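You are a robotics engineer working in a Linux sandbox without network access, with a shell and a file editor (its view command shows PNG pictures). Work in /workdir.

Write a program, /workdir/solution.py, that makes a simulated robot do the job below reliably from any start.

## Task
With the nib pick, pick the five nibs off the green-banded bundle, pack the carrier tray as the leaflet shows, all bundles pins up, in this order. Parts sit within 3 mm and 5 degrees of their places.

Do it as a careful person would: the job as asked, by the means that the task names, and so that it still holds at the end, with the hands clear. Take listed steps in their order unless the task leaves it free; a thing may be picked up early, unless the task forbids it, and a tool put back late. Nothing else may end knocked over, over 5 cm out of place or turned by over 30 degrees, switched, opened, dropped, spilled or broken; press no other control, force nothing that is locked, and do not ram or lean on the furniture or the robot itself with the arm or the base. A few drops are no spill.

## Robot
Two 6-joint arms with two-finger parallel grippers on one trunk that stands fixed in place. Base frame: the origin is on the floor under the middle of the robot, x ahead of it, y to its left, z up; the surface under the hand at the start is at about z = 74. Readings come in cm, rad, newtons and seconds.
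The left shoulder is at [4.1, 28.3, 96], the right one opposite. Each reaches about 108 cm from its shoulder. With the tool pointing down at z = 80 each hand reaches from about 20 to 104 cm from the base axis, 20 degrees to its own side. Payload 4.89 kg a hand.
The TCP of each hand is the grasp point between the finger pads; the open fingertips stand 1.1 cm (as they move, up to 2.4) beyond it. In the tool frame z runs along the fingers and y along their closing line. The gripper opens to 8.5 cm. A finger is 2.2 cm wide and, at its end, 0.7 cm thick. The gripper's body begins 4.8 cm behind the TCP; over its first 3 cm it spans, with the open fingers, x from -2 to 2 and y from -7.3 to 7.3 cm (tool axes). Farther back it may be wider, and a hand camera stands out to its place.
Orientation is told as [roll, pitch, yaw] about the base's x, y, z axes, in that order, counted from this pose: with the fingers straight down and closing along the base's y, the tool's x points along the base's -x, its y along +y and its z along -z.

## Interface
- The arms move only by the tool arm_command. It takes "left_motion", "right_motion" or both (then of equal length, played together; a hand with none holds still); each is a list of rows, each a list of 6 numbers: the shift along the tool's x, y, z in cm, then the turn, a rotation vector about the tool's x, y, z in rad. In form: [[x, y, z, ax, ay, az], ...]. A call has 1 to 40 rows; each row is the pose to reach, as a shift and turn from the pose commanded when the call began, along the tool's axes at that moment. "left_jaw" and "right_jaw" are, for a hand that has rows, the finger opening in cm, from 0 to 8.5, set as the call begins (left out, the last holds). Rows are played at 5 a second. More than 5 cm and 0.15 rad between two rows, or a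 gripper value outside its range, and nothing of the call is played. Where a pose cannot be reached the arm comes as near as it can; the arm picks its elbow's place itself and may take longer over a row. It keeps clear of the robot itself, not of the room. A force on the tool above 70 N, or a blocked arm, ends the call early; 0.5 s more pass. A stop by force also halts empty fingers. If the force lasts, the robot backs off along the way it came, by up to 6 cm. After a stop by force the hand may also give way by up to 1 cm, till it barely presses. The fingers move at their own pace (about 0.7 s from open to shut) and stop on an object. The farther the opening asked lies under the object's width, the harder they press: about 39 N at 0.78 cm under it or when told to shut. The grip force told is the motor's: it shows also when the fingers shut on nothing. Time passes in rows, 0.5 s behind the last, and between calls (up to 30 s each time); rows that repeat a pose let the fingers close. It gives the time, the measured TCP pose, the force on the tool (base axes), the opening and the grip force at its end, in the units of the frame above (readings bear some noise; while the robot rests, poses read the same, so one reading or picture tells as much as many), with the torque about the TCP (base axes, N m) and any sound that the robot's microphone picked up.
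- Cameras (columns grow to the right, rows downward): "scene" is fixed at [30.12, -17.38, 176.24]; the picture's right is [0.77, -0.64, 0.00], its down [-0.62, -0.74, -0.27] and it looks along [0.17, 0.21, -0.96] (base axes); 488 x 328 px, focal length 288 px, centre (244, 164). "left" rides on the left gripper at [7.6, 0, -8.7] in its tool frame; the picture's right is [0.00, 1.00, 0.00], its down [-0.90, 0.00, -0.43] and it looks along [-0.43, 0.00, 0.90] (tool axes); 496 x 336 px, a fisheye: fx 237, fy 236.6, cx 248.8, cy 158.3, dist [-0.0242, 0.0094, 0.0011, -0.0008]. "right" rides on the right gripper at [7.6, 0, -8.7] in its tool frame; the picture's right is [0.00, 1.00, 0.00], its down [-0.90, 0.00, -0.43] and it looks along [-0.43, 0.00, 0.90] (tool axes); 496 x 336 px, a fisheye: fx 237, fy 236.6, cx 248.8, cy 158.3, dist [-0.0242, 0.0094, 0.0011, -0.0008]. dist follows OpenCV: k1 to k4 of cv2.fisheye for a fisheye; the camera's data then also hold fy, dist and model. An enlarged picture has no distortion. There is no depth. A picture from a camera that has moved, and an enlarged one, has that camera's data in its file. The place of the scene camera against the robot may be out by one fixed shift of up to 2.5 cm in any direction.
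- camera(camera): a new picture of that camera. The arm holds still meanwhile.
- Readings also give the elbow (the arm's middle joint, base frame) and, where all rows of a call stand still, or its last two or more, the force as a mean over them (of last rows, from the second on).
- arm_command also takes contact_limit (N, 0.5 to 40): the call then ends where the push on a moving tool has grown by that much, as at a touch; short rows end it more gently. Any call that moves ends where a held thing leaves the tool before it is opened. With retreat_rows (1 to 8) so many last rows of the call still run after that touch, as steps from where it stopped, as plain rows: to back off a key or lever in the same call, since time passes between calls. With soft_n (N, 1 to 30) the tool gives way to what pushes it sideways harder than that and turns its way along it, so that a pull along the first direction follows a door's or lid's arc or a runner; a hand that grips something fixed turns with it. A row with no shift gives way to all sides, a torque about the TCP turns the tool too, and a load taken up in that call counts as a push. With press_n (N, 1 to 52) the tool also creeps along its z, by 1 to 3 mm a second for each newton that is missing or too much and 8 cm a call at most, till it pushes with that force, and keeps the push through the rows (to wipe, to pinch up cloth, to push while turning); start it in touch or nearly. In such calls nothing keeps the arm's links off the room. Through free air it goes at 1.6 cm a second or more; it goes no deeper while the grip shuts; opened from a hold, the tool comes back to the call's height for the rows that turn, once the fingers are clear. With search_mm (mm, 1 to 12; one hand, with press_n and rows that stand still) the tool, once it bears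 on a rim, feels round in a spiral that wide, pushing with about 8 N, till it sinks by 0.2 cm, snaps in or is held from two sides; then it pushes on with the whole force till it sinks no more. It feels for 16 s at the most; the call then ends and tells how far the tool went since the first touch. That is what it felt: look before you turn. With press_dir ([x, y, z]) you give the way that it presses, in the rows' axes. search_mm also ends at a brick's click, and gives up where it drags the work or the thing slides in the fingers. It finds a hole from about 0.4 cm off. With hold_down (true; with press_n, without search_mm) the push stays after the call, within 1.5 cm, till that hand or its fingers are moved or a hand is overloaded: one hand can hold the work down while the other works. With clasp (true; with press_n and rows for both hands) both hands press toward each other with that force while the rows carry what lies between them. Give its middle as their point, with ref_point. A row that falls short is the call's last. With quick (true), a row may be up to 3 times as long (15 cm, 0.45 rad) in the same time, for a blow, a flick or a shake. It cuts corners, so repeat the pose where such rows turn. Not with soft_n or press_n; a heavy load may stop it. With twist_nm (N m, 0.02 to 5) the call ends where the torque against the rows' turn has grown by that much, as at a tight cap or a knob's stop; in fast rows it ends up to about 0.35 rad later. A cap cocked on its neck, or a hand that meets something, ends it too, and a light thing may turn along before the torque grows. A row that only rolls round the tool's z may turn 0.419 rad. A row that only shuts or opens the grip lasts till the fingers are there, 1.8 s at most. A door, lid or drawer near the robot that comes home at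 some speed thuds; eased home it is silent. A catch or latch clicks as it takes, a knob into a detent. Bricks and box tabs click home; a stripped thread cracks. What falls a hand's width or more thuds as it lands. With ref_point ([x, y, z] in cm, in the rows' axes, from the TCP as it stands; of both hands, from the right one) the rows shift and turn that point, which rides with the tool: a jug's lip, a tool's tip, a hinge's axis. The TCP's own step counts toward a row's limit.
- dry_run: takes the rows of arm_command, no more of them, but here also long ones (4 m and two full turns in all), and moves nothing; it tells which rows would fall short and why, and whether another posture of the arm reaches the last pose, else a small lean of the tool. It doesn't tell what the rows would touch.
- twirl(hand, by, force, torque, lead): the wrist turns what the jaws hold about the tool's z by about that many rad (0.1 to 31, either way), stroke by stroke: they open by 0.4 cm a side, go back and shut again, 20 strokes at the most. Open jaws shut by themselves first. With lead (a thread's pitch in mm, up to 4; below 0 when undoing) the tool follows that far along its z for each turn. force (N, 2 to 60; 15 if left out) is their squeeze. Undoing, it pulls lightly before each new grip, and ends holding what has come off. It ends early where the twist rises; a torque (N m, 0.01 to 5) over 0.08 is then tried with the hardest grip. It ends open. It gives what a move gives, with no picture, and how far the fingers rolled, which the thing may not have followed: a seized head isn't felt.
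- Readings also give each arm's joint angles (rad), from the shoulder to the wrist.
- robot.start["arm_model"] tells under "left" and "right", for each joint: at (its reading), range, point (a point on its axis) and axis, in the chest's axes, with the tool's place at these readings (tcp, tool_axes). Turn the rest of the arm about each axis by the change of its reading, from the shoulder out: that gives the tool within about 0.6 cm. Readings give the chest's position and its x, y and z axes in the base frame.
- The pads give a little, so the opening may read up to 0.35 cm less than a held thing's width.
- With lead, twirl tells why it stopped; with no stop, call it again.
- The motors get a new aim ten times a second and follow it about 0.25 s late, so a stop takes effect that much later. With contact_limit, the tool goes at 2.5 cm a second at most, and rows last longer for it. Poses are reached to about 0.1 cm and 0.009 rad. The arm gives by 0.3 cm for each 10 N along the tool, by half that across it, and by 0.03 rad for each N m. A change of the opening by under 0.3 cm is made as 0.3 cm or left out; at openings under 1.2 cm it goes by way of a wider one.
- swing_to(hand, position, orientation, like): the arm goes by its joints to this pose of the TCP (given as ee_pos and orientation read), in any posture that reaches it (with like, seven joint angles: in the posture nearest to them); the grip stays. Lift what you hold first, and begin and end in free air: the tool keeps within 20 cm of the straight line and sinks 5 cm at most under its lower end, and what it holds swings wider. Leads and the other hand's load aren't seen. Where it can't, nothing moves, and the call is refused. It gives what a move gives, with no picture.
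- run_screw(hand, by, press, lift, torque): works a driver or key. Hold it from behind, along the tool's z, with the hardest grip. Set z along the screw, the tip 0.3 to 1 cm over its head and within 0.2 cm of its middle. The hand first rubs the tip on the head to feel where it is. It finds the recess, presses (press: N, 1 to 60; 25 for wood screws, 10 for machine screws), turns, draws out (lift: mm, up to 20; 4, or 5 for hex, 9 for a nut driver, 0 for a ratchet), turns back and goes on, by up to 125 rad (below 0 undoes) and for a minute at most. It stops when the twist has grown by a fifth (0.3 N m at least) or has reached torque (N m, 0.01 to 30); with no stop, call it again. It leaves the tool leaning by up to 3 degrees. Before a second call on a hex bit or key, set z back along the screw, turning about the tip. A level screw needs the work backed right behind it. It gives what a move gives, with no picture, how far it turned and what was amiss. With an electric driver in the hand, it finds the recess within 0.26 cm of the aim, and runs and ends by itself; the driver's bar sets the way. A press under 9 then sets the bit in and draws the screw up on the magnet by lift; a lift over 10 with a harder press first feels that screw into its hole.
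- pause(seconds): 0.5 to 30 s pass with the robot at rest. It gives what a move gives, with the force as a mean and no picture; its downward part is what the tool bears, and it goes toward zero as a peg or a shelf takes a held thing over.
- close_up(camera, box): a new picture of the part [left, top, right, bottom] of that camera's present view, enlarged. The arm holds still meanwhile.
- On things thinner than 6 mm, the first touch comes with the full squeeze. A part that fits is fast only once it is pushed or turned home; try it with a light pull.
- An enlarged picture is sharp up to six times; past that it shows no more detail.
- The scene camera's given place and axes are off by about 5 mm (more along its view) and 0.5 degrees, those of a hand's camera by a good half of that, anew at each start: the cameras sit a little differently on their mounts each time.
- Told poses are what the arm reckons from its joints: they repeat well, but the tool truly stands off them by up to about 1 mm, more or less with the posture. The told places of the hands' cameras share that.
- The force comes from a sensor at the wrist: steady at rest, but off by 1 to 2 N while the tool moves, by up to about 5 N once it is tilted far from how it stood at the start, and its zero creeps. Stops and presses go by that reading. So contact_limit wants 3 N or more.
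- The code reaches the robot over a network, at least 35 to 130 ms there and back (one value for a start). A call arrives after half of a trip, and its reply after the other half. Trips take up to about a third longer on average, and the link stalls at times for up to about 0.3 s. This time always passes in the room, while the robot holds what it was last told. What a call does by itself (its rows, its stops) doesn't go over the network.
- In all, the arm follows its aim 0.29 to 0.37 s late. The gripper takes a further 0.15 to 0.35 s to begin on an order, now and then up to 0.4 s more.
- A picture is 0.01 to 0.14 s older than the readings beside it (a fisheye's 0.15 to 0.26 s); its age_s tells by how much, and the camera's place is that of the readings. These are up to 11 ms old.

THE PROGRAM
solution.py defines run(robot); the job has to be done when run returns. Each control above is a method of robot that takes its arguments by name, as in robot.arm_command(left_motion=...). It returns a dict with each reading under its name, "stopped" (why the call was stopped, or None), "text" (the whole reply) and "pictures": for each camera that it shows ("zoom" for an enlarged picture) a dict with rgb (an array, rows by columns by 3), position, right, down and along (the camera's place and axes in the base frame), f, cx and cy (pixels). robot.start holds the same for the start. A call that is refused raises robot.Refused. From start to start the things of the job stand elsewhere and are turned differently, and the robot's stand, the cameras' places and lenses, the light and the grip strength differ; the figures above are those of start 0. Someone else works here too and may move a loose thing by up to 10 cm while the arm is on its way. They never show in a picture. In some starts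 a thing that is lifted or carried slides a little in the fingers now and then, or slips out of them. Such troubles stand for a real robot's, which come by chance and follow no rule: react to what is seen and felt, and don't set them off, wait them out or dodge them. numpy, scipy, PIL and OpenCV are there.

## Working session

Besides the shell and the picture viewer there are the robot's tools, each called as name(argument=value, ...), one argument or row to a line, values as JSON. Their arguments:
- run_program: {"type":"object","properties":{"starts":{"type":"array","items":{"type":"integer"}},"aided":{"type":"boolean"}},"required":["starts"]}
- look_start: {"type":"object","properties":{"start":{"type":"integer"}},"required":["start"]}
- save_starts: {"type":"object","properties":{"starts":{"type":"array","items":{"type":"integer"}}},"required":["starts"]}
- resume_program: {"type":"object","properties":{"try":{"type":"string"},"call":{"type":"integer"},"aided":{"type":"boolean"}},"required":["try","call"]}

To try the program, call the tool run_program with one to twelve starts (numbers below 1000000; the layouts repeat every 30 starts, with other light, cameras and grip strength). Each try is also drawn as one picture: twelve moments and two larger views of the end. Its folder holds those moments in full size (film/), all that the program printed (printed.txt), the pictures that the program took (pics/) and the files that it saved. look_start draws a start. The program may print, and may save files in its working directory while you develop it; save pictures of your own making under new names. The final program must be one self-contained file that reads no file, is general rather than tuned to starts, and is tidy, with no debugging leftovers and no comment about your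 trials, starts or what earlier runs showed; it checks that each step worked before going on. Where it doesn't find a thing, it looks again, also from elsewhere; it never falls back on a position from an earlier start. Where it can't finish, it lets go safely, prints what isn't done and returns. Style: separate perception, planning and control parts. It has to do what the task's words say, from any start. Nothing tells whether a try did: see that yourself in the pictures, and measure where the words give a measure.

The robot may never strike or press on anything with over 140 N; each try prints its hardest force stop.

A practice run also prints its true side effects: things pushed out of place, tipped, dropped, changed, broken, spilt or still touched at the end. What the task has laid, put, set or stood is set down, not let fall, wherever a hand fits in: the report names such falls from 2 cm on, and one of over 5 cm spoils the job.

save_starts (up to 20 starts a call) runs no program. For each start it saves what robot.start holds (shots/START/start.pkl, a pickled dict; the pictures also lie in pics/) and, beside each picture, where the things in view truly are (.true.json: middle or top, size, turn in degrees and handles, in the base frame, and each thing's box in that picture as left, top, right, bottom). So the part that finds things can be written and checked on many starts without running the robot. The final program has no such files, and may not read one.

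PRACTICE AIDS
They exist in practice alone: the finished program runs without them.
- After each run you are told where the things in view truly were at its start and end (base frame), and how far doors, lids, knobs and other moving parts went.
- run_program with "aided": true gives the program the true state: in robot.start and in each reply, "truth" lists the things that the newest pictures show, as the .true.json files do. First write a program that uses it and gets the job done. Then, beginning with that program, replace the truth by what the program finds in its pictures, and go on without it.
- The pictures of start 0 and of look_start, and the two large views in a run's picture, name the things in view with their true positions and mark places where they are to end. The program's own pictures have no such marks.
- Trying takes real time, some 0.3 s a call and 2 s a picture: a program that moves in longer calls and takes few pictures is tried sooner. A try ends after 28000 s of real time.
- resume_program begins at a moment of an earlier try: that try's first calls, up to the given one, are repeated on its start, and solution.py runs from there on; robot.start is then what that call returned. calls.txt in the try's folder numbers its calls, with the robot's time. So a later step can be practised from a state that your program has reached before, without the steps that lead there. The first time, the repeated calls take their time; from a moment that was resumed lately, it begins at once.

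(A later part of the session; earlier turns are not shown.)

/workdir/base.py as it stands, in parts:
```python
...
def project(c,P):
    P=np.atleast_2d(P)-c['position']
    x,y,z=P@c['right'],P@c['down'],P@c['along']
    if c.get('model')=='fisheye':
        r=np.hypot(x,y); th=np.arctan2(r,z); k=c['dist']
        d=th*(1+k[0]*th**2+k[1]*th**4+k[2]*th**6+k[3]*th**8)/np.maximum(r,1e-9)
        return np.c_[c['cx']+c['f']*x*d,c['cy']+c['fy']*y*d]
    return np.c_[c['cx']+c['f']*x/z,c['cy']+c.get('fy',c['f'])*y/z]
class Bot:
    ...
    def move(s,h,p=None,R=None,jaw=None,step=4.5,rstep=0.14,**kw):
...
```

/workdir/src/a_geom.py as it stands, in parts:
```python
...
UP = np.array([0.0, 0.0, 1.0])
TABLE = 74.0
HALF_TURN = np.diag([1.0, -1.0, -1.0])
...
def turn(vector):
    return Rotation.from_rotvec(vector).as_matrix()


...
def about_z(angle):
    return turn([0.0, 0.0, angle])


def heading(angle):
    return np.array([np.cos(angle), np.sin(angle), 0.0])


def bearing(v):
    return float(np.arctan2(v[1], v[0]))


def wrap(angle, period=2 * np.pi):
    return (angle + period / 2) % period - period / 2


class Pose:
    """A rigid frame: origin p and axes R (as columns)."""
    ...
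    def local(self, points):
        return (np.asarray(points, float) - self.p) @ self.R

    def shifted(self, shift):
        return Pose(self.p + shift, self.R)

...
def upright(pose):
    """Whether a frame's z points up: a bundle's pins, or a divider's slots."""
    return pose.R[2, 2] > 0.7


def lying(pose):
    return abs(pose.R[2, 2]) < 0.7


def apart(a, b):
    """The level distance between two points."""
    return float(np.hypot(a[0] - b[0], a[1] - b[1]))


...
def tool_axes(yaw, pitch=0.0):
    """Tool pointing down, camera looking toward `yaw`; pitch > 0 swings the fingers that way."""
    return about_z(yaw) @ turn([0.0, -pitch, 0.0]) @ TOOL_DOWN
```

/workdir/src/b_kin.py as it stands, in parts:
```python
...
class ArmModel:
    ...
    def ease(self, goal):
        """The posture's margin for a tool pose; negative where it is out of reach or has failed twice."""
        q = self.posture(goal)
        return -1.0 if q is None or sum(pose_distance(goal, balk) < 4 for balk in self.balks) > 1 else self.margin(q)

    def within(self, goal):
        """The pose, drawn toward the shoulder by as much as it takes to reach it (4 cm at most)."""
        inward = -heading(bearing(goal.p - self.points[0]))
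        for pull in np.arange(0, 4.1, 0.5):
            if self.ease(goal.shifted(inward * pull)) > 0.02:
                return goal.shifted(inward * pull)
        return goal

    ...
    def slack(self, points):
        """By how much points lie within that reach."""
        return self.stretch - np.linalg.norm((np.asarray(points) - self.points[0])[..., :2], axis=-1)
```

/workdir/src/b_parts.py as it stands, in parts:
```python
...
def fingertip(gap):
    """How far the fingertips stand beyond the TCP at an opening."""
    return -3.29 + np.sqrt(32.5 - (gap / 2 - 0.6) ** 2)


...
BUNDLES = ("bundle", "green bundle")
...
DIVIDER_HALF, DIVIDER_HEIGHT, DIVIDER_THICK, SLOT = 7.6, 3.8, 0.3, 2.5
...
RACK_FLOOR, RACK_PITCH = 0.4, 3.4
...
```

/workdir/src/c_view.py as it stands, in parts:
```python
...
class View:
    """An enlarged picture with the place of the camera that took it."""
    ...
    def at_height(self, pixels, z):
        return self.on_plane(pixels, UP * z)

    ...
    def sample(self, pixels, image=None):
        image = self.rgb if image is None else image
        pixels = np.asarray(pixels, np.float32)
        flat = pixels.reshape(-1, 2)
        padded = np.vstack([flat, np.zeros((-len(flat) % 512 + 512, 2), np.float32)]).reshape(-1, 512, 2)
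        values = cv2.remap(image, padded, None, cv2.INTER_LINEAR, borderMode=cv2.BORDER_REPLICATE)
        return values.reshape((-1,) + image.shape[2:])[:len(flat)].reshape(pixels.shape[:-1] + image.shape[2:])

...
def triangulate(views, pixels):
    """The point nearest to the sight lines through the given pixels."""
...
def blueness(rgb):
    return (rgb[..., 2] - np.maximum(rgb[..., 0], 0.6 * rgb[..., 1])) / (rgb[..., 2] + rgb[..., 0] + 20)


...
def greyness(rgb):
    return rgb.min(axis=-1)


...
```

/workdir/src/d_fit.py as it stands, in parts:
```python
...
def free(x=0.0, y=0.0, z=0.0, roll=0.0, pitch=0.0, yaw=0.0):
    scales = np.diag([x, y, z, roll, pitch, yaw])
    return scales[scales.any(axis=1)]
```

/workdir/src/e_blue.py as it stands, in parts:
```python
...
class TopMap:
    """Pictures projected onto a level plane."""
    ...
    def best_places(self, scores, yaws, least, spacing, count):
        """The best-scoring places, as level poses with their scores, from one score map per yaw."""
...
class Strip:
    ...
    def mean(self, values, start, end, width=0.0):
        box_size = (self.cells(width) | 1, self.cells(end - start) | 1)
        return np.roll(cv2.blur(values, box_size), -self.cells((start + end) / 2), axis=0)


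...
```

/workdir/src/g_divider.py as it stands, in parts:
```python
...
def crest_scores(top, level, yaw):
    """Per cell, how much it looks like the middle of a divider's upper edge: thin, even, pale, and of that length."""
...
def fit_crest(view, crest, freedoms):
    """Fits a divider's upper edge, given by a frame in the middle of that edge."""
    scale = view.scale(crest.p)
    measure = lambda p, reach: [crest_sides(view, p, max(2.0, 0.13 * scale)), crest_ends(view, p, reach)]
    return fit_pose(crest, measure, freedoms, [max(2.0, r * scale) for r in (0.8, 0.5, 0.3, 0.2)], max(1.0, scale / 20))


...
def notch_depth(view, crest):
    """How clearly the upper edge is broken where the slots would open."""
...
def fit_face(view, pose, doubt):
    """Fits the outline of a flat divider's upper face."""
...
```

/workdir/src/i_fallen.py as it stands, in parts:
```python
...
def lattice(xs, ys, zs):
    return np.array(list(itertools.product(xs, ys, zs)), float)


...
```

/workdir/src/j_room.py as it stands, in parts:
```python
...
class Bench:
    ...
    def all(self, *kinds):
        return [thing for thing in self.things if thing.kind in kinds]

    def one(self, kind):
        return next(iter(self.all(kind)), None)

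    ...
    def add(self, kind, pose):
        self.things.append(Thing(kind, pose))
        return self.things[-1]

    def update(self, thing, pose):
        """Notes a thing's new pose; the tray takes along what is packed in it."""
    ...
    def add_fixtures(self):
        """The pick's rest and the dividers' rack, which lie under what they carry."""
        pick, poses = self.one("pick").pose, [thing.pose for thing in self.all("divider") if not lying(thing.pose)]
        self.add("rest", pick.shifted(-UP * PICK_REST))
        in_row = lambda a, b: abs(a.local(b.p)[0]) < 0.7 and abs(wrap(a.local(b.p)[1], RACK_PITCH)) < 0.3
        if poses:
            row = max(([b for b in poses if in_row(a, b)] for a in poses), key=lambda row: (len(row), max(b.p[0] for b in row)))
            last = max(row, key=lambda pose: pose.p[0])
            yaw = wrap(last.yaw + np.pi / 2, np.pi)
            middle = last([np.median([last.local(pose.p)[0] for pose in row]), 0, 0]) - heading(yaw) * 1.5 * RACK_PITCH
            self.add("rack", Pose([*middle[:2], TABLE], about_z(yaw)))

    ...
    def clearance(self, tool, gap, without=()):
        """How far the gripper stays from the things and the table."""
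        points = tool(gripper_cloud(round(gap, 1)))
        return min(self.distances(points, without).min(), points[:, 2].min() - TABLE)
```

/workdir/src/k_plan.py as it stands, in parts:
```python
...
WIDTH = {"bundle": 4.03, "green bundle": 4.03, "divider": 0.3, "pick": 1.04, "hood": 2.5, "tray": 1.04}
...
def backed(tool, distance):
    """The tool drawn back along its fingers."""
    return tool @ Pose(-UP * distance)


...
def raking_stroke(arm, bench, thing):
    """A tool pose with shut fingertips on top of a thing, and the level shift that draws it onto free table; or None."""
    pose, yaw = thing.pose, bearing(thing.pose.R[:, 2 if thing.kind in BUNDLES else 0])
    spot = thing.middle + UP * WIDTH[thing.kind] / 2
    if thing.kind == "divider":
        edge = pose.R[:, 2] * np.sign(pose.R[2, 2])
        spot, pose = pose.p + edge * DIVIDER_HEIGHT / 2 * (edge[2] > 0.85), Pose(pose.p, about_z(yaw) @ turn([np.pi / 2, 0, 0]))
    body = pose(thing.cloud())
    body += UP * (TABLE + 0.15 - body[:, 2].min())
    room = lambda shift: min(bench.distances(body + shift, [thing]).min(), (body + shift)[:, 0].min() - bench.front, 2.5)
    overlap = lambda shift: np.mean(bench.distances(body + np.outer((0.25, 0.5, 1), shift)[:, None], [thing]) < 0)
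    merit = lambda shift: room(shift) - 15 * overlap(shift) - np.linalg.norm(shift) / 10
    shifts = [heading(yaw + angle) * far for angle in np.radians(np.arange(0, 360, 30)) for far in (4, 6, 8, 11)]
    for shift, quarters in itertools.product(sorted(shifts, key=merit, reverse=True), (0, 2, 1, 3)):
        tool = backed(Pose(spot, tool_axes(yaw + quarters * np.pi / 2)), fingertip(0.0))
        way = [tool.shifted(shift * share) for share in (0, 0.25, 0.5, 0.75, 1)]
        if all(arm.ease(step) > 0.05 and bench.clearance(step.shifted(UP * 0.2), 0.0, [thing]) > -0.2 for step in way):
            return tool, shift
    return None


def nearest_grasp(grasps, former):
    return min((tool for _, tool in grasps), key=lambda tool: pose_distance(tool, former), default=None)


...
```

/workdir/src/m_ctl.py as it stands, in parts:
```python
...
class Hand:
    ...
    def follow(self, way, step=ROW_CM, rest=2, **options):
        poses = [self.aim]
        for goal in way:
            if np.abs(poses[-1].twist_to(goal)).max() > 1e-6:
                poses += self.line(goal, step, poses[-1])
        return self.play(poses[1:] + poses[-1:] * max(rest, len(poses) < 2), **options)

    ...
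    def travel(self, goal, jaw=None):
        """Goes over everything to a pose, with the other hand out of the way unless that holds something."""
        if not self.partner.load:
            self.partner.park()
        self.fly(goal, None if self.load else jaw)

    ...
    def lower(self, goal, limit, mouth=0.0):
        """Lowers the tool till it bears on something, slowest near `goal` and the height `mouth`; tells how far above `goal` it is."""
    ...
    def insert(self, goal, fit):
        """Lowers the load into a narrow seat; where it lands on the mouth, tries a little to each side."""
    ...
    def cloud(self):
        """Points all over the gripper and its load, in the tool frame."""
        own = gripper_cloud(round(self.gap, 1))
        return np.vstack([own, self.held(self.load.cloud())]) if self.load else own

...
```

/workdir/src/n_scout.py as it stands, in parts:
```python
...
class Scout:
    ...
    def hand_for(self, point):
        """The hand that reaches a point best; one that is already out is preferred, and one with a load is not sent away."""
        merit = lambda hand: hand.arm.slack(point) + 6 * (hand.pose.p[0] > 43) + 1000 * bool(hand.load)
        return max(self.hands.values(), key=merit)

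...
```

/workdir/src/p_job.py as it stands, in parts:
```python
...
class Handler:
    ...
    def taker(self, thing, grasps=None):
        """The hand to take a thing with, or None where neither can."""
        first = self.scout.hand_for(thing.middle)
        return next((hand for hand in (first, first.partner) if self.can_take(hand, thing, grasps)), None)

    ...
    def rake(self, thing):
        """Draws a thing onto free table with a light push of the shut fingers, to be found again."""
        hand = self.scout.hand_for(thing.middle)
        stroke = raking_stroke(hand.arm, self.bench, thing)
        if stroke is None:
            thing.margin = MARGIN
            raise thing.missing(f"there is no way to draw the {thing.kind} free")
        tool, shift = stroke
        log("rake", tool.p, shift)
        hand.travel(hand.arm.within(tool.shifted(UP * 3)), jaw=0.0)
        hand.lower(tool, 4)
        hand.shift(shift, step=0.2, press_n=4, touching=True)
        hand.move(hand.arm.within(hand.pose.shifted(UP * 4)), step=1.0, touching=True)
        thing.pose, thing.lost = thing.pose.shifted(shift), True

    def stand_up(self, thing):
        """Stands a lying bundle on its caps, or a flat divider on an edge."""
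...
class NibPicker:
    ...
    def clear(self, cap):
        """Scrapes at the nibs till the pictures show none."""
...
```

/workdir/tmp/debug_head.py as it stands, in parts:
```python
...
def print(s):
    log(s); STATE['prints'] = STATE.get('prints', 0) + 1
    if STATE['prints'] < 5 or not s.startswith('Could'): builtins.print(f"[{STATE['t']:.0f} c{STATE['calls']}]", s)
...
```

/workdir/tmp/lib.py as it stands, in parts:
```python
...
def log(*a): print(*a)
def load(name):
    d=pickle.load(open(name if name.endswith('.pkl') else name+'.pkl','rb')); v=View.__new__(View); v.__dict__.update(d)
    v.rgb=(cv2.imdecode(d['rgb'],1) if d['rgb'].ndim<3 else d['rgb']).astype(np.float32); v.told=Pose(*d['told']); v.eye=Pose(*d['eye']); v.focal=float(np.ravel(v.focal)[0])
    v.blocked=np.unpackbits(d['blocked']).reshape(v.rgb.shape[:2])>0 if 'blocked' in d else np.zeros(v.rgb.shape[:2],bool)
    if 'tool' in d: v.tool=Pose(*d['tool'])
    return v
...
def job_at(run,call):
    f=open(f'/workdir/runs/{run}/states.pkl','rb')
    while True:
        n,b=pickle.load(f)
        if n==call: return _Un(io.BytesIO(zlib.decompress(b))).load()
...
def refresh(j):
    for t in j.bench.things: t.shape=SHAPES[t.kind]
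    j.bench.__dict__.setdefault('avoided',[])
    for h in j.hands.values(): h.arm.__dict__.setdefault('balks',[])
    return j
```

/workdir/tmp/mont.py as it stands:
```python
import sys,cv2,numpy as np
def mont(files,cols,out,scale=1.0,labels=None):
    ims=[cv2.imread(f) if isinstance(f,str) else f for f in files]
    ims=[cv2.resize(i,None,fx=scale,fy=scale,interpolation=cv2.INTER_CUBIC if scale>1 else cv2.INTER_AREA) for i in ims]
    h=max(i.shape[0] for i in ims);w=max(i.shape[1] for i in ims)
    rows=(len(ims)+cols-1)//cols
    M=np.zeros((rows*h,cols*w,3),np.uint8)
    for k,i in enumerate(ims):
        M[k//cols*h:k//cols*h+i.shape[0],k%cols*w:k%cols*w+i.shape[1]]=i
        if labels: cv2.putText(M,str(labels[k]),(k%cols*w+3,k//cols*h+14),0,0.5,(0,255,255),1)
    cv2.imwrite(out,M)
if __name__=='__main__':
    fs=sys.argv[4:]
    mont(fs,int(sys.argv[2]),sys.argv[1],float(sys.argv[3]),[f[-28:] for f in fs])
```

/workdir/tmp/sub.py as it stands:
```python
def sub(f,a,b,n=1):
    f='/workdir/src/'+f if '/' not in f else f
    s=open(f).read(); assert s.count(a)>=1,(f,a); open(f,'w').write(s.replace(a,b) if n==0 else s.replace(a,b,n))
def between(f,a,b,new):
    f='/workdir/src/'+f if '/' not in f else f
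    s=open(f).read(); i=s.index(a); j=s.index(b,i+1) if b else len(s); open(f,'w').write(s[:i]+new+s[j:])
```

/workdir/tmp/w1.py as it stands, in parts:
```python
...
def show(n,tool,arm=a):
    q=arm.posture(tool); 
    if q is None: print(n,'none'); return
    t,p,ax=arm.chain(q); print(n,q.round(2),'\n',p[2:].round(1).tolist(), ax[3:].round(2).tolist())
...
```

```bash
cd /workdir && cat > tmp/dcache.py <<'EOF'
import sys,os,time; os.environ['OMP_NUM_THREADS']=os.environ['OPENBLAS_NUM_THREADS']='1'; sys.path.insert(0,'tmp')
from lib import *
cv2.setNumThreads(1)
sets=pickle.load(open('tmp/dsets.pkl','rb')); part=int(sys.argv[1]); out={}
def raw(view,centre,half,height):
    top = TopMap([view], TABLE + height + DIVIDER_HEIGHT, centre, half + 9.0, 0.1)
    level = np.log(greyness(top.rgb) + 10); yaws=np.radians(np.arange(0, 180, 1.5)); R=[]
    for crest, sc in top.best_places([crest_scores(top, level, yaw) for yaw in yaws], yaws, 0.11, 0.6, 14):
        crest, share = fit_crest(view, crest, free(x=0.3, y=0.3, yaw=0.03))
        colours = view.sample(view.project(crest(np.outer(np.arange(-7, 7.1, 0.5), [1, 0, 0]))))
        R.append((crest.p,crest.R,sc,share,notch_depth(view, crest),np.median(blueness(colours))))
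    return R
t0=time.time()
for i,(names,p,T) in enumerate(sets):
    if i%2!=part: continue
    V=[load(n) for n in names]
    out[i]={(k,h):raw(v,p,12,h) for k,v in enumerate(V) for h in (0.2,2.0,4.3)}
    pickle.dump(out,open(f'tmp/dcache{part}.pkl','wb')); print(i,round(time.time()-t0),flush=True)
EOF
(python3 tmp/dcache.py 0 > tmp/dc0.txt 2>&1 &) ; (python3 tmp/dcache.py 1 > tmp/dc1.txt 2>&1 &); sleep 60; tail -n 2 tmp/dc0.txt tmp/dc1.txt; sed -n 1,70p src/e_blue.py | grep -n "class \|def "; sed -n 69,111p src/d_fit.py
```

```text
==> tmp/dc0.txt <==
2 36
4 57

==> tmp/dc1.txt <==
1 21
3 41
5:class TopMap:
8:    def __init__(self, views, z, centre, half, step):
23:    def point(self, cell):
27:    def stencil(self, radius, yaw):
33:    def mean_under(self, values, stencil, least_seen=0.5):
40:    def best_places(self, scores, yaws, least, spacing, count):
52:class Strip:
55:    def __init__(self, top, yaw):
59:    def take(self, values):
62:    def give(self, values):
65:    def cells(self, length):
68:    def aside(self, values, offset):
class Edges:
    """Where a picture shows the edges that belong to given points of a model."""

    def __init__(self, view, pose, points, normals, image, reach, least, hidden=False, share=0.35, ridge=0.0, either=False):
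        pixels = view.project(pose(points))
        usable = view.shows(pixels, hidden) & view.shows(pixels + normals * (2 + reach / 2), hidden)
        self.view, self.tried = view, int(usable.sum())
        self.points, self.normals, self.pixels = points[usable], normals[usable], pixels[usable]
        if self.tried:
            steps, values = profiles(view, image, self.pixels, self.normals, reach + 2 * ridge)
            if ridge:
                response = ndimage.gaussian_filter1d(values, 2 * ridge, axis=1, order=2, mode="nearest") * -(2 * ridge) ** 2
            else:
                response = ndimage.gaussian_filter1d(values, 2.0, axis=1, order=1, mode="nearest") * -5
            offsets, found = pick_peaks(steps, np.abs(response) if either else response, reach, least, share)
            self.pixels = (self.pixels + offsets[:, None] * self.normals)[found]
            self.points, self.normals = self.points[found], self.normals[found]

    def misses(self, pose, eye=None):
        return np.sum((self.view.project(pose(self.points), eye) - self.pixels) * self.normals, axis=1)


def fit_pose(pose, measure, freedoms, reaches, slack=1.0):
    """Moves a pose till its model lies on the edges that `measure(pose, reach)` finds.

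    `freedoms` are rows of shift and turn in the thing's own axes, each scaled to what is plausible.
    Gives the pose and the share of the model's points that found their edge.
    """
    freedoms = np.asarray(freedoms, float)
    for reach in reaches:
        edges = measure(pose, reach)
        if sum(len(e.points) for e in edges) < 12:
            return pose, 0.0
        misses = lambda x: np.concatenate([e.misses(pose.nudged(x @ freedoms)) for e in edges] + [0.3 * x])
        result = least_squares(misses, np.zeros(len(freedoms)), loss="cauchy", f_scale=slack * max(0.5, reach / 5))
        pose = pose.nudged(result.x @ freedoms)
    good = np.sum(np.abs(result.fun[:-len(freedoms)]) < 1.2 * slack)
    return pose, float(good / max(sum(e.tried for e in edges), 30))


def free(x=0.0, y=0.0, z=0.0, roll=0.0, pitch=0.0, yaw=0.0):
    scales = np.diag([x, y, z, roll, pitch, yaw])
    return scales[scales.any(axis=1)]
```

```bash
cd /workdir && python3 - <<'EOF'
import sys; sys.path.insert(0,'tmp')
from sub import *
sub('src/j_room.py','''        in_row = lambda a, b: abs(a.local(b.p)[0]) < 0.7 and abs(wrap(a.local(b.p)[1], RACK_PITCH)) < 0.3
''','''        in_row = lambda a, b: (abs(a.local(b.p)[0]) < 2.0 and abs(wrap(a.local(b.p)[1], RACK_PITCH)) < 0.35
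                               and abs(wrap(a.yaw - b.yaw, np.pi)) < 0.035)
''')
sub('src/k_plan.py','''    merit = lambda shift: room(shift) - 15 * overlap(shift) - np.linalg.norm(shift) / 10
''','''    merit = lambda shift: room(shift) - 15 * overlap(shift) - np.linalg.norm(shift) / 10 + min(arm.slack(spot + shift), 1.0)
''')
sub('src/k_plan.py','''    for shift, quarters in itertools.product(sorted(shifts, key=merit, reverse=True), (0, 2, 1, 3)):
        tool = backed(Pose(spot, tool_axes(yaw + quarters * np.pi / 2)), fingertip(0.0))
''','''    across = heading(bearing(spot - arm.points[0]) - np.pi / 2)
    for shift, lean, quarters in itertools.product(sorted(shifts, key=merit, reverse=True), (0, 0.2, 0.4, 0.6), (0, 2, 1, 3)):
        tool = backed(Pose(spot + UP * lean, turn(across * lean) @ tool_axes(yaw + quarters * np.pi / 2)), fingertip(0.0))
''')
sub('src/k_plan.py','''the level shift that draws it onto free table; or None."""''','''the level shift that draws it toward free table in reach; or None."""''')
sub('src/p_job.py','''step=0.2, press_n=4, touching=True)''','''step=0.2, press_n=4, press_dir=(-tool.R[2]).tolist(), touching=True)''')
EOF
cat > tmp/w4.py <<'EOF'
import sys,time; sys.path.insert(0,'tmp')
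from lib import *
j=refresh(job_at('030_start229',219)); b=j.bench; H=j.handler
print([(t.kind,t.pose.p.round(1).tolist(),t.lost) for t in b.all('divider','rack')])
d=[t for t in b.all('divider') if lying(t.pose)][0]; d.lost=False; p0=d.pose
for start_shift,dyaw in (([0,0,0],0),([2,-4,0],0),([2,3,0],.6),([0,0,0],.25)):
    d.pose=Pose(p0.p+start_shift,about_z(dyaw)@p0.R)
    for k in range(5):
        if H.taker(d): print('can take',d.pose.p,H.taker(d).name); break
        t0=time.time(); hand=j.scout.hand_for(d.middle); s=raking_stroke(hand.arm,b,d)
        if s is None: print('none'); break
        print(hand.name,d.pose.p.round(1),s[0].R[:,2].round(2),s[1].round(1),round(time.time()-t0,1)); d.pose=d.pose.shifted(s[1])
EOF
python3 tmp/w4.py
```

```text
[('divider', [93.8, 29.2, 76.1], False), ('divider', [97.2, 29.2, 76.1], False), ('divider', [101.0, 26.5, 74.1], True), ('divider', [79.9, -2.0, 76.3], False), ('rack', [92.1, 29.2, 74.0], False)]
left [101.   26.5  74.1] [ 0.56 -0.09 -0.83] [-7.8  1.8  0. ] 0.8
can take [93.227 28.226 74.15 ] left
left [103.   22.5  74.1] [ 0.38 -0.08 -0.92] [-10.5  -3.3   0. ] 0.1
can take [92.52  19.201 74.15 ] left
left [103.   29.5  74.1] [ 0.39 -0.05 -0.92] [-4.  10.2  0. ] 0.2
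can take [98.984 39.683 74.15 ] left
left [101.   26.5  74.1] [ 0.2  -0.03 -0.98] [-0.2  8.   0. ] 0.1
left [100.8  34.5  74.1] [ 0.2  -0.02 -0.98] [-5.8  9.4  0. ] 0.1
can take [95.066 43.827 74.15 ] left
```

```bash
cd /workdir && python3 - <<'EOF'
import sys; sys.path.insert(0,'tmp')
from sub import *
sub('src/k_plan.py','''room(shift) - 15 * overlap(shift) - np.linalg.norm(shift) / 10 + min(arm.slack(spot + shift), 1.0)
''','''room(shift) - 20 * overlap(shift) - np.linalg.norm(shift) / 10 + min(arm.slack(spot + shift), 1.0) / 2
''')
EOF
python3 tmp/w4.py; tail -qn1 tmp/dc0.txt tmp/dc1.txt
```

```text
[('divider', [93.8, 29.2, 76.1], False), ('divider', [97.2, 29.2, 76.1], False), ('divider', [101.0, 26.5, 74.1], True), ('divider', [79.9, -2.0, 76.3], False), ('rack', [92.1, 29.2, 74.0], False)]
left [101.   26.5  74.1] [ 0.38 -0.06 -0.92] [ 1.2 -3.8  0. ] 0.2
left [102.2  22.6  74.1] [ 0.38 -0.08 -0.92] [-0.9 -3.9  0. ] 0.1
left [101.3  18.7  74.1] [ 0.38 -0.09 -0.92] [-7.5 -8.1  0. ] 0.1
left [93.8 10.7 74.1] [ 0.19 -0.07 -0.98] [ 1.2 -3.8  0. ] 0.1
left [95.   6.8 74.1] [ 0.18 -0.07 -0.98] [-1.2  3.8  0. ] 0.1
left [103.   22.5  74.1] [ 0.38 -0.08 -0.92] [-0.9 -3.9  0. ] 0.1
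left [102.1  18.6  74.1] [ 0.38 -0.09 -0.92] [-7.5 -8.1  0. ] 0.1
left [94.7 10.5 74.1] [ 0.19 -0.07 -0.98] [-4.4  4.1  0. ] 0.2
can take [90.265 14.56  74.15 ] left
left [103.   29.5  74.1] [ 0.39 -0.05 -0.92] [0.6 4.  0. ] 0.1
left [103.6  33.4  74.1] [ 0.39 -0.03 -0.92] [-4.  10.2  0. ] 0.1
can take [99.571 43.639 74.15 ] left
left [101.   26.5  74.1] [ 0.38 -0.06 -0.92] [1.9 3.5 0. ] 0.2
left [102.9  30.   74.1] [ 0.39 -0.05 -0.92] [-0.1  4.   0. ] 0.1
left [102.8  34.   74.1] [ 0.39 -0.03 -0.92] [-0.1  4.   0. ] 0.1
left [102.7  38.   74.1] [ 0.2  -0.01 -0.98] [-5.8  9.4  0. ] 0.1
can take [96.974 47.343 74.15 ] left
6 79
7 85
```

```bash
cd /workdir && grep -n "def lattice" -A3 src/*.py && python3 - <<'EOF'
import sys; sys.path.insert(0,'tmp')
from sub import *
between('src/k_plan.py','def raking_stroke(','def nearest_grasp(','''def sliding_ways(arm, bench, thing, body):
    """Level shifts, along one or two straight legs, that slide a thing's points onto free table in reach; the best first."""
    steps = np.arange(-24, 24.1, 1.0)
    bodies = body + lattice(steps, steps, [0]).reshape(len(steps), len(steps), 1, 3)
    distances = np.minimum(bench.distances(bodies, [thing]), bodies[..., 0] - bench.front)
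    worth = np.minimum(distances.min(axis=-1), 2.5) + np.minimum(arm.slack(bodies.mean(axis=-2)), 1.0)
    legs = [heading(angle) * far for angle in np.radians(np.arange(0, 360, 20)) for far in (4, 6, 8, 11)]
    shares = np.arange(1, 6)[:, None] / 5
    ways = np.array([np.vstack([first * shares, first + second * shares]) for first in legs for second in [np.zeros(3)] + legs])
    along = lambda values: ndimage.map_coordinates(values, np.moveaxis(ways[..., :2] - steps[0], -1, 0), order=1)
    lengths = np.linalg.norm(np.diff(ways, axis=1, prepend=0), axis=-1)
    costs = np.sum(lengths * (0.1 + 4 * along(np.mean(distances < 0, axis=-1))), axis=1) - along(worth)[:, -1]
    return ways[np.argsort(costs)[:80]]


def raking_stroke(arm, bench, thing):
    """Tool poses that begin with the shut fingertips on top of a thing and draw it free; or None."""
    pose, yaw = thing.pose, bearing(thing.pose.R[:, 2 if thing.kind in BUNDLES else 0])
    spot = thing.middle + UP * WIDTH[thing.kind] / 2
    if thing.kind == "divider":
        edge = pose.R[:, 2] * np.sign(pose.R[2, 2])
        spot, pose = pose.p + edge * DIVIDER_HEIGHT / 2 * (edge[2] > 0.85), Pose(pose.p, about_z(yaw) @ turn([np.pi / 2, 0, 0]))
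    body, across = pose(thing.cloud()), heading(bearing(spot - arm.points[0]) - np.pi / 2)
    ways = sliding_ways(arm, bench, thing, body + UP * (TABLE + 0.15 - body[:, 2].min()))
    for shifts, lean, quarters in itertools.product(ways, (0, 0.2, 0.4, 0.6), (0, 2, 1, 3)):
        tool = backed(Pose(spot + UP * lean, turn(across * lean) @ tool_axes(yaw + quarters * np.pi / 2)), fingertip(0.0))
        stroke = [tool] + [tool.shifted(shift) for shift in shifts]
        if all(arm.ease(step) > 0.05 and bench.clearance(step.shifted(UP * 0.2), 0.0, [thing]) > -0.2 for step in stroke):
            return stroke
    return None


''')
between('src/p_job.py','        tool, shift = stroke\n','    def stand_up(','''        tool = stroke[0]
        log("rake", tool.p, tool.R[:, 2], stroke[5].p - tool.p, stroke[-1].p - tool.p)
        hand.travel(hand.arm.within(tool.shifted(UP * 3)), jaw=0.0)
        height = hand.lower(tool, 4)
        hand.follow([step.shifted(UP * height) for step in stroke], step=0.2, press_n=4, press_dir=(-tool.R[2]).tolist(), touching=True)
        hand.move(hand.arm.within(hand.pose.shifted(UP * 4)), step=1.0, touching=True)
        thing.pose, thing.lost = thing.pose.shifted(stroke[-1].p - tool.p), True

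''')
EOF
sed -n '/def rake/,/def stand_up/p' src/p_job.py
sed -i 's/print(hand.name,d.pose.p.round(1).*/print(hand.name,d.pose.p.round(1),s[0].R[:,2].round(2),(s[5].p-s[0].p).round(1),(s[-1].p-s[5].p).round(1),round(time.time()-t0,1)); d.pose=d.pose.shifted(s[-1].p-s[0].p)/' tmp/w4.py; python3 tmp/w4.py;  tail -qn1 tmp/dc0.txt tmp/dc1.txt; pgrep -f dcache
```

```text
src/i_fallen.py:43:def lattice(xs, ys, zs):
src/i_fallen.py-44-    return np.array(list(itertools.product(xs, ys, zs)), float)
src/i_fallen.py-45-
src/i_fallen.py-46-
    def rake(self, thing):
        """Draws a thing onto free table with a light push of the shut fingers, to be found again."""
        hand = self.scout.hand_for(thing.middle)
        stroke = raking_stroke(hand.arm, self.bench, thing)
        if stroke is None:
            thing.margin = MARGIN
            raise thing.missing(f"there is no way to draw the {thing.kind} free")
        tool = stroke[0]
        log("rake", tool.p, tool.R[:, 2], stroke[5].p - tool.p, stroke[-1].p - tool.p)
        hand.travel(hand.arm.within(tool.shifted(UP * 3)), jaw=0.0)
        height = hand.lower(tool, 4)
        hand.follow([step.shifted(UP * height) for step in stroke], step=0.2, press_n=4, press_dir=(-tool.R[2]).tolist(), touching=True)
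        hand.move(hand.arm.within(hand.pose.shifted(UP * 4)), step=1.0, touching=True)
        thing.pose, thing.lost = thing.pose.shifted(stroke[-1].p - tool.p), True

    def stand_up(self, thing):
[('divider', [93.8, 29.2, 76.1], False), ('divider', [97.2, 29.2, 76.1], False), ('divider', [101.0, 26.5, 74.1], True), ('divider', [79.9, -2.0, 76.3], False), ('rack', [92.1, 29.2, 74.0], False)]
left [101.   26.5  74.1] [ 0.38 -0.06 -0.92] [ 1.9 10.8  0. ] [-5.5  9.5  0. ] 2.7
can take [97.439 46.812 74.15 ] left
left [103.   22.5  74.1] [ 0.38 -0.08 -0.92] [-5.5 -9.5  0. ] [-8.  0.  0.] 2.0
can take [89.528 12.927 74.15 ] left
left [103.   29.5  74.1] [ 0.39 -0.05 -0.92] [-1.9 10.8  0. ] [-8.4  7.1  0. ] 1.9
can take [92.692 47.356 74.15 ] left
left [101.   26.5  74.1] [ 0.38 -0.06 -0.92] [ 1.9 10.8  0. ] [-5.5  9.5  0. ] 1.8
can take [97.439 46.812 74.15 ] left
8 107
9 103
5208
5210
```

```bash
cd /workdir && python3 - <<'EOF'
import sys; sys.path.insert(0,'tmp')
from sub import *
between('src/k_plan.py','def sliding_ways(','def raking_stroke(','''def stations(legs):
    """Points along a way of straight legs that begins at the origin."""
    return np.cumsum(np.repeat(np.divide(legs, 5), 5, axis=-2), axis=-2)


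def sliding_ways(arm, bench, thing, body):
    """Level ways of two legs, the second maybe nil, that slide a thing's points onto free table in reach; the best first."""
    steps = np.arange(-23, 23.1, 1.0)
    bodies = body + lattice(steps, steps, [0]).reshape(len(steps), len(steps), 1, 3)
    distances = np.minimum(bench.distances(bodies, [thing]), bodies[..., 0] - bench.front)
    worth = np.minimum(distances.min(axis=-1), 2.5) + np.minimum(arm.slack(bodies.mean(axis=-2)), 1.0)
    legs = [heading(angle) * far for angle in np.radians(np.arange(0, 360, 20)) for far in (4, 6, 8, 11)]
    ways = np.array(list(itertools.product(legs, [np.zeros(3)] + legs)))
    along = lambda values: ndimage.map_coordinates(values, np.moveaxis(stations(ways)[..., :2] - steps[0], -1, 0), order=1)
    overlaps = along(np.mean(distances < 0, axis=-1)).reshape(len(ways), 2, -1).mean(axis=-1)
    costs = np.sum(np.linalg.norm(ways, axis=-1) * (0.1 + 4 * overlaps), axis=1) - along(worth)[:, -1]
    return ways[np.argsort(costs)[:200]]


''')
between('src/k_plan.py','    for shifts, lean, quarters in','def nearest_grasp(','''    for legs, lean, quarters in itertools.product(ways, (0, 0.2, 0.4, 0.6), (0, 2, 1, 3)):
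        tool = backed(Pose(spot + UP * lean, turn(across * lean) @ tool_axes(yaw + quarters * np.pi / 2)), fingertip(0.0))
        stroke = [tool] + [tool.shifted(shift) for shift in stations(legs)]
        if all(bench.clearance(step.shifted(UP * 0.2), 0.0, [thing]) > -0.2 and arm.ease(step) > 0.05 for step in stroke):
            return tool, [leg for leg in legs if leg.any()]
    return None


''')
sub('src/k_plan.py','"""Tool poses that begin with the shut fingertips on top of a thing and draw it free; or None."""','"""A tool pose with shut fingertips on top of a thing, and the level shifts that draw it free; or None."""')
between('src/p_job.py','        tool = stroke[0]\n','    def stand_up(','''        tool, legs = stroke
        log("rake", tool.p, tool.R[:, 2], legs)
        hand.travel(hand.arm.within(tool.shifted(UP * 3)), jaw=0.0)
        hand.lower(tool, 4)
        for leg in legs:
            hand.shift(leg, step=0.3, press_n=4, press_dir=(-tool.R[2]).tolist(), touching=True)
        hand.move(hand.arm.within(hand.pose.shifted(UP * 4)), step=1.0, touching=True)
        thing.pose, thing.lost = thing.pose.shifted(sum(legs)), True

''')
EOF
sed -i 's/print(hand.name,d.pose.p.round(1).*/print(hand.name,d.pose.p.round(1),s[0].R[:,2].round(2),s[1],round(time.time()-t0,1)); d.pose=d.pose.shifted(sum(s[1]))/' tmp/w4.py; python3 tmp/w4.py; sleep 540; tail -qn1 tmp/dc0.txt tmp/dc1.txt
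```

```text
[('divider', [93.8, 29.2, 76.1], False), ('divider', [97.2, 29.2, 76.1], False), ('divider', [101.0, 26.5, 74.1], True), ('divider', [79.9, -2.0, 76.3], False), ('rack', [92.1, 29.2, 74.0], False)]
left [101.   26.5  74.1] [ 0.38 -0.06 -0.92] [array([ 1.91 , 10.833,  0.   ]), array([-5.5  ,  9.526,  0.   ])] 2.8
can take [97.439 46.812 74.15 ] left
left [103.   22.5  74.1] [ 0.38 -0.08 -0.92] [array([-5.5  , -9.526,  0.   ]), array([-8.,  0.,  0.])] 2.8
can take [89.528 12.927 74.15 ] left
left [103.   29.5  74.1] [ 0.39 -0.05 -0.92] [array([-1.91 , 10.833,  0.   ]), array([-8.426,  7.071,  0.   ])] 2.8
can take [92.692 47.356 74.15 ] left
left [101.   26.5  74.1] [ 0.38 -0.06 -0.92] [array([ 1.91 , 10.833,  0.   ]), array([-5.5  ,  9.526,  0.   ])] 1.6
can take [97.439 46.812 74.15 ] left
60 685
61 675
```

```bash
cd /workdir && while pgrep -f dcache.py >/dev/null; do sleep 5; done; cat > tmp/deval.py <<'EOF'
import sys; sys.path.insert(0,'tmp')
from lib import *
sets=pickle.load(open('tmp/dsets.pkl','rb')); C={**pickle.load(open('tmp/dcache0.pkl','rb')),**pickle.load(open('tmp/dcache1.pkl','rb'))}
SC,SH,MISS=map(float,sys.argv[1:4]); verbose=len(sys.argv)>4
VV=pickle.load(open('tmp/dviews.pkl','rb')) if glob.glob('tmp/dviews.pkl') else {}
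def eyes(n):
    if n not in VV:
        d=pickle.load(open(n,'rb')); VV[n]={k:d[k] for k in ('eye','focal','centre','size')}
    v=View.__new__(View); v.__dict__.update(VV[n]); v.eye=Pose(*v.eye); return v
stat=collections.Counter(); errs=[]
for i,(names,p,T) in enumerate(sets):
    V=[eyes(n) for n in names]
    S=[(V[k],Pose(cp,cR),sc,sh,np.mean(nd)) for (k,h),R in C[i].items() for cp,cR,sc,sh,nd,bl in R if sc>SC and sh>SH and nd and bl<0.15]
    H=[]
    for a,b in itertools.combinations(S,2):
        if a[0] is b[0] or np.linalg.norm(a[1].p-b[1].p)>2.5: continue
        pt=triangulate([a[0],b[0]],[a[0].project(a[1].p),b[0].project(b[1].p)])
        sup={}
        for s in S:
            off=s[1].R.T@(s[0].at_height(s[0].project(s[1].p),pt[2])-pt)
            if abs(s[1].p[2]-pt[2])<1.4 and np.linalg.norm(off)<MISS and abs(wrap(s[1].yaw-a[1].yaw,np.pi))<0.04:
                if s[2]*s[3]>sup.get(id(s[0]),(0,))[0]: sup[id(s[0])]=(s[2]*s[3],s[4])
        if len(sup)>1: H.append((sum(v[0] for v in sup.values()),len(sup),Pose(pt,a[1].R),np.mean([v[1] for v in sup.values()])))
    F=[]
    for h in sorted(H,key=lambda h:-h[0]):
        if not any(np.all(np.abs(o[2].local(h[2].p)[:2])<(12,1.6)) and abs(wrap(o[2].yaw-h[2].yaw,np.pi))<.5 for o in F): F.append(h)
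    used=set(); msg=[]
    for m,n,c,nd in F:
        mid=c.p-UP*1.9; t=min(T,key=lambda t:np.linalg.norm(mid-t['centre'])); e=mid-t['centre']; st=min(t['tilt'],180-t['tilt'])<12
        if np.linalg.norm(e)<0.8 and st:
            used.add(id(t)); stat['ok']+=1; errs.append(np.r_[c.R.T@e,m]); 
            if (nd>.12)!=(t['tilt']<90): stat['wayup']+=1; msg.append(f'WAYUP {nd:.2f} t{t["tilt"]} n{n} z{t["centre"][2]}')
        else: stat['false']+=1; msg.append(f'FALSE {mid.round(1)} m{m:.2f} n{n} e{e.round(1)} t{t["tilt"]}')
    for t in T:
        if id(t) not in used and min(t['tilt'],180-t['tilt'])<12 and apart(t['centre'],p)<10: stat['miss']+=1; msg.append(f'MISS {t["centre"]} t{t["tilt"]}')
    if msg and verbose: print(i,names[0][5:-4],*msg)
pickle.dump(VV,open('tmp/dviews.pkl','wb'))
errs=np.array(errs); print(dict(stat),errs.mean(0),errs.std(0),np.abs(errs).max(0),np.percentile(errs[:,3],[2,10,50]))
EOF
for a in "0.125 0.65 0.25" "0.125 0.5 0.25" "0.11 0.5 0.25" "0.125 0.5 0.35"; do python3 tmp/deval.py $a; done; python3 tmp/deval.py 0.125 0.5 0.3 v | cut -c1-230 | head -50
```

```text
{'ok': 97, 'false': 6, 'miss': 10} [ 0.039 -0.073 -0.218  0.694] [0.156 0.118 0.262 0.142] [0.518 0.356 0.735 0.845] [0.386 0.411 0.765]
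{'ok': 99, 'false': 14, 'miss': 9} [ 0.024 -0.069 -0.232  0.696] [0.143 0.122 0.258 0.135] [0.517 0.356 0.789 0.845] [0.389 0.516 0.759]
{'ok': 99, 'false': 24, 'miss': 9} [ 0.022 -0.072 -0.231  0.699] [0.142 0.12  0.255 0.134] [0.517 0.356 0.789 0.845] [0.389 0.516 0.759]
{'ok': 95, 'false': 19, 'miss': 13} [ 0.009 -0.062 -0.235  0.707] [0.135 0.11  0.272 0.129] [0.417 0.356 0.789 0.845] [0.394 0.533 0.759]
3 024_start30/v051 FALSE [85.2 11.1 77.5] m0.22 n2 e[12.  -1.6  1.6] t179
8 024_start31/v057 FALSE [87.4 24.  75.4] m0.74 n4 e[ 0.3  0.  -0.9] t180 MISS [87.1, 24.0, 76.3] t180
12 024_start34/v057 MISS [73.7, 34.0, 76.3] t180
23 024_start39/v041 MISS [78.3, -7.8, 76.3] t0
26 024_start48/v057 FALSE [96.5 10.6 75.1] m0.42 n3 e[13.9 -9.7 -0.7] t90
33 024_start58/v035 FALSE [87.1 19.4 74.8] m0.32 n3 e[-0.5  0.4 -0.9] t32
36 024_start58/v067 FALSE [93.9 13.9 75.4] m0.19 n2 e[ 9.2 -2.3 -0.5] t0
38 024_start58/v077 FALSE [93.1 13.4 76.6] m0.19 n2 e[ 8.4 -2.8  0.7] t0
41 024_start58/v106 FALSE [92.8 10.9 76.7] m0.21 n2 e[12.1 -6.7  1.6] t86 MISS [76.4, 2.3, 76.3] t0 MISS [79.4, 4.3, 76.3] t180
43 024_start58/v115 FALSE [93.9 13.3 77. ] m0.15 n2 e[13.2 -4.3  1.9] t86
51 025_start48/v068 MISS [83.7, 24.0, 76.3] t180
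55 025_start52/v084 FALSE [90.5 15.7 77. ] m0.19 n2 e[ 9.2 -7.6  1.1] t98
63 025_start58/v082 FALSE [93.9 13.5 75. ] m0.18 n2 e[13.2 -6.  -0.3] t94 FALSE [91.9 13.2 78.9] m0.17 n2 e[11.2 -6.3  3.6] t94
65 027_start112/v064 FALSE [87.2 32.4 75.7] m0.32 n2 e[-2.  -0.1  0.4] t53
77 030_start223/v055 FALSE [94.1 29.1 75.4] m0.73 n4 e[ 0.4  0.1 -0.9] t180 MISS [93.7, 29.0, 76.3] t180
78 030_start223/v059 FALSE [94.1 29.1 75.3] m0.73 n4 e[ 0.4  0.1 -1. ] t180 MISS [93.7, 29.0, 76.3] t180
79 030_start223/v063 FALSE [94.1 29.1 75.4] m0.71 n4 e[ 0.4  0.1 -0.9] t180 MISS [93.7, 29.0, 76.3] t180
80 030_start224/v075 FALSE [85.8 35.  76.9] m0.78 n4 e[ 0.3  0.3 -0.8] t180 MISS [85.5, 34.7, 77.7] t180
{'ok': 98, 'false': 16, 'miss': 10} [ 0.012 -0.067 -0.239  0.707] [0.137 0.109 0.261 0.13 ] [0.417 0.356 0.789 0.845] [0.391 0.539 0.762]
```

```bash
cd /workdir && python3 - <<'EOF'
import sys; sys.path.insert(0,'tmp')
from sub import *
between('src/g_divider.py','def standing_dividers(','def fit_face(','''Crest = collections.namedtuple("Crest", "view pose weight notch")


def crests(view, centre, half, height):
    """What looks, in one view, like the upper edges of dividers that stand at about a height over the table."""
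    top = TopMap([view], TABLE + height + DIVIDER_HEIGHT, centre, half + 9.0, 0.1)
    level = np.log(greyness(top.rgb) + 10)
    yaws = np.radians(np.arange(0, 180, 1.5))
    for crest, score in top.best_places([crest_scores(top, level, yaw) for yaw in yaws], yaws, 0.125, 0.6, 14):
        crest, share = fit_crest(view, crest, free(x=0.3, y=0.3, yaw=0.03))
        depths = notch_depth(view, crest)
        colours = view.sample(view.project(crest(np.outer(np.arange(-7, 7.1, 0.5), [1, 0, 0]))))
        if share > 0.5 and depths and np.median(blueness(colours)) < 0.15:
            yield Crest(view, crest, score * share, np.mean(depths))


def agreement(crest, others):
    """How well the views agree on a crest at the height that suits them best, and the divider that they then show."""
    heights = crest.pose.p[2] + np.arange(-1.3, 1.31, 0.1)
    places = lambda seen: np.array([seen.view.at_height(seen.view.project(seen.pose.p), z) for z in heights])
    alike = [other for other in others if abs(wrap(other.pose.yaw - crest.pose.yaw, np.pi)) < 0.04
             and np.linalg.norm(other.pose.p - crest.pose.p) < 3.5]
    tracks = np.array([places(other) for other in alike])
    misses = (tracks - places(crest)) @ crest.pose.R / [0.9, 0.25, 1]
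    votes = np.exp(-np.sum(misses ** 2, axis=-1)) * [[other.weight] for other in alike]
    best_of_view = np.array([votes[[other.view is one.view for other in alike]].argmax(axis=0) for one in alike])
    votes *= best_of_view == [[sum(other.view is one.view for other in alike[:index])] for index, one in enumerate(alike)]
    best = votes.sum(axis=0).argmax()
    slots_up = np.average([other.notch for other in alike], weights=votes[:, best]) > 0.12
    middle = np.average(tracks[:, best], axis=0, weights=votes[:, best]) - UP * DIVIDER_HEIGHT / 2
    return votes[:, best].sum(), Pose(middle, crest.pose.R @ (np.eye(3) if slots_up else HALF_TURN))


def standing_dividers(views, centre, half, heights):
    """Dividers on edge, at about one of some heights over the table, on which at least two views agree; the clearest first."""
    seen, dividers = [crest for view in views for height in heights for crest in crests(view, centre, half, height)], []
    for votes, pose in sorted((agreement(crest, seen) for crest in seen), key=lambda found: -found[0]):
        twin = any(np.all(np.abs(other.local(pose.p)[:2]) < (12, 1.6)) and abs(wrap(other.yaw - pose.yaw, np.pi)) < 0.5 for other in dividers)
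        if votes > 0.27 and not twin and pose.p[2] > TABLE + DIVIDER_HEIGHT / 2 - 0.6:
            log("divider votes", round(votes, 2), pose.p)
            dividers.append(pose)
    return dividers


''')
EOF
cat > tmp/deval2.py <<'EOF'
import sys; sys.path.insert(0,'tmp')
import lib; from lib import *
sets=pickle.load(open('tmp/dsets.pkl','rb')); C={**pickle.load(open('tmp/dcache0.pkl','rb')),**pickle.load(open('tmp/dcache1.pkl','rb'))}
VV=pickle.load(open('tmp/dviews.pkl','rb'))
def eyes(n):
    v=View.__new__(View); v.__dict__.update(VV[n]); v.eye=Pose(*v.eye); return v
stat=collections.Counter(); errs=[]; M=[]
lib.log=lambda *a:M.append(a[1])
for i,(names,p,T) in enumerate(sets):
    V=[eyes(n) for n in names]; M.clear()
    lib.crests=lambda v,c,hf,h:[Crest(v,Pose(cp,cR),sc*sh,np.mean(nd)) for cp,cR,sc,sh,nd,bl in C[i][V.index(v),h] if sc>.125 and sh>.5 and nd and bl<.15]
    used=set(); msg=[]
    for c,m in zip(standing_dividers(V,p,12,(0.2,2.0,4.3)),M):
        mid=c.p; t=min(T,key=lambda t:np.linalg.norm(mid-t['centre'])); e=mid-t['centre']; st=min(t['tilt'],180-t['tilt'])<12
        if np.linalg.norm(e)<0.8 and st:
            used.add(id(t)); stat['ok']+=1; errs.append(np.r_[about_z(c.yaw).T@e,m])
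            if abs(e[2])>.45: msg.append(f'Z {e.round(2)} {t["centre"]}')
            if upright(c)!=(t['tilt']<90): stat['wayup']+=1; msg.append(f'WAYUP t{t["tilt"]} z{t["centre"][2]}')
        else: stat['false']+=1; msg.append(f'FALSE {mid.round(1)} m{m:.2f} e{e.round(1)} t{t["tilt"]}')
    for t in T:
        if id(t) not in used and min(t['tilt'],180-t['tilt'])<12 and apart(t['centre'],p)<10: stat['miss']+=1; msg.append(f'MISS {t["centre"]} t{t["tilt"]}')
    if msg: print(i,names[0][5:-4],*msg)
errs=np.array(errs); print(dict(stat),errs.mean(0),errs.std(0),np.abs(errs).max(0),np.percentile(errs[:,3],[0,2,10,50]))
EOF
python3 tmp/deval2.py | cut -c1-200
```

```text
12 024_start34/v057 MISS [73.7, 34.0, 76.3] t180
23 024_start39/v041 MISS [78.3, -7.8, 76.3] t0
41 024_start58/v106 MISS [76.4, 2.3, 76.3] t0 MISS [79.4, 4.3, 76.3] t180
51 025_start48/v068 MISS [83.7, 24.0, 76.3] t180
55 025_start52/v084 FALSE [87.  28.6 77. ] m0.29 e[-0.2 -0.4  0.7] t175
78 030_start223/v059 Z [ 0.3   0.09 -0.6 ] [93.7, 29.0, 76.3]
79 030_start223/v063 Z [ 0.26  0.11 -0.5 ] [93.7, 29.0, 76.3]
83 030_start229/v056 Z [ 0.14  0.14 -0.7 ] [93.7, 29.0, 76.3]
84 030_start229/v060 Z [ 0.15  0.08 -0.6 ] [93.7, 29.0, 76.3]
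{'ok': 102, 'miss': 5, 'false': 1} [ 0.018 -0.043 -0.099  0.687] [0.123 0.082 0.164 0.117] [0.422 0.298 0.7   0.83 ] [0.37  0.39  0.521 0.73 ]
```

```bash
cd /workdir && python3 - <<'EOF'
import sys; sys.path.insert(0,'tmp')
from sub import *
between('src/g_divider.py','def agreement(','def fit_face(','''def sight_line(crest, heights):
    """Where a crest would be at other heights."""
    return np.array([crest.view.at_height(crest.view.project(crest.pose.p), z) for z in heights])


def agreement(crest, sightings):
    """How well the views' crests back one of them, at the height that suits them best, and the divider that they show."""
    heights, standing = crest.pose.p[2] + np.arange(-1.3, 1.31, 0.1), TABLE + RACK_FLOOR / 2 + DIVIDER_HEIGHT
    misses = lambda other: (sight_line(other, heights) - sight_line(crest, heights)) @ crest.pose.R / [0.9, 0.25, 1]
    alike = lambda other: abs(wrap(other.pose.yaw - crest.pose.yaw, np.pi)) < 0.04 and np.linalg.norm(other.pose.p - crest.pose.p) < 3.5
    backing = lambda other: other.weight * np.exp(-np.sum(misses(other) ** 2, axis=1))
    backers = [max(filter(alike, seen), key=lambda other: backing(other).max()) for seen in sightings if any(map(alike, seen))]
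    votes = np.array([backing(other) for other in backers]).T
    height, weights = max(zip(heights, votes), key=lambda pair: pair[1].sum())
    height = standing if abs(height - standing) < 0.85 else height
    middle = np.average([sight_line(other, [height])[0] for other in backers], axis=0, weights=weights) - UP * DIVIDER_HEIGHT / 2
    slots_up = np.average([other.notch for other in backers], weights=weights) > 0.12
    return weights.sum() * (height >= standing), Pose(middle, crest.pose.R @ (np.eye(3) if slots_up else HALF_TURN))


def standing_dividers(views, centre, half, heights):
    """Dividers on edge, at about one of some heights over the table, on which two or more views agree; the clearest first."""
    sightings, dividers = [[crest for height in heights for crest in crests(view, centre, half, height)] for view in views], []
    for votes, pose in sorted((agreement(crest, sightings) for seen in sightings for crest in seen), key=lambda found: -found[0]):
        twin = any(np.all(np.abs(other.local(pose.p)[:2]) < (12, 1.6)) and abs(wrap(other.yaw - pose.yaw, np.pi)) < 0.5 for other in dividers)
        if votes > 0.27 and not twin:
            log("divider votes", round(votes, 2), pose.p)
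            dividers.append(pose)
    return dividers


''')
sub('src/g_divider.py','height = standing if abs(height - standing) < 0.85 else height','height = standing if -1.15 < height - standing < 0.85 else height')
EOF
python3 tmp/deval2.py | cut -c1-200; grep -h "v60\] round" runs/024_start34/log.txt | cut -c1-200;  grep -h "v44\] round" runs/024_start39/log.txt | cut -c1-200; grep -h "v109\] round" runs/024_start58/log.txt | cut -c1-200; grep -h "v71\] round" runs/025_start48/log.txt | cut -c1-200; grep -n "standing_dividers\|perched_dividers" src/*.py
```

```text
12 024_start34/v057 MISS [73.7, 34.0, 76.3] t180
23 024_start39/v041 MISS [78.3, -7.8, 76.3] t0
26 024_start48/v057 FALSE [95.5 11.1 76.1] m0.30 e[12.9 -9.2  0.3] t90
40 024_start58/v092 FALSE [84.2 27.9 76.1] m0.54 e[ 0.2  0.3 -0.8] t172 MISS [84.0, 27.6, 76.9] t172
41 024_start58/v106 MISS [76.4, 2.3, 76.3] t0 MISS [79.4, 4.3, 76.3] t180
51 025_start48/v068 MISS [83.7, 24.0, 76.3] t180
55 025_start52/v084 FALSE [87.  28.6 77. ] m0.29 e[-0.2 -0.4  0.7] t175
{'ok': 101, 'miss': 6, 'false': 3} [ 0.019 -0.049 -0.12   0.688] [0.124 0.077 0.154 0.117] [0.422 0.193 0.2   0.83 ] [0.37 0.39 0.52 0.73]
[430 c169 v60] round divider LEVEL [77.1 22.6 74.1] t90 (err 0.05 t90) STEREO
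[413 c174 v44] round divider LEVEL [68.4  5.3 76.1] t0 (err 0.30 t0) STEREO
[882 c329 v109] round divider LEVEL [93.3  7.9 76.1] t180 (err 13.63 t0) STEREO
[634 c292 v71] round divider LEVEL [96.3 11.2 76.1] t0 (err 10.07 t0) STEREO
src/g_divider.py:129:def standing_dividers(views, centre, half, heights):
src/i_refit.py:10:        return standing_dividers(view, centre, half) + flat_dividers(view, centre, half)
src/n_scout.py:144:        perched = [Thing(kind, pose, askew=True) for pose in perched_dividers(views, point, 12)] if kind == "divider" else []
```

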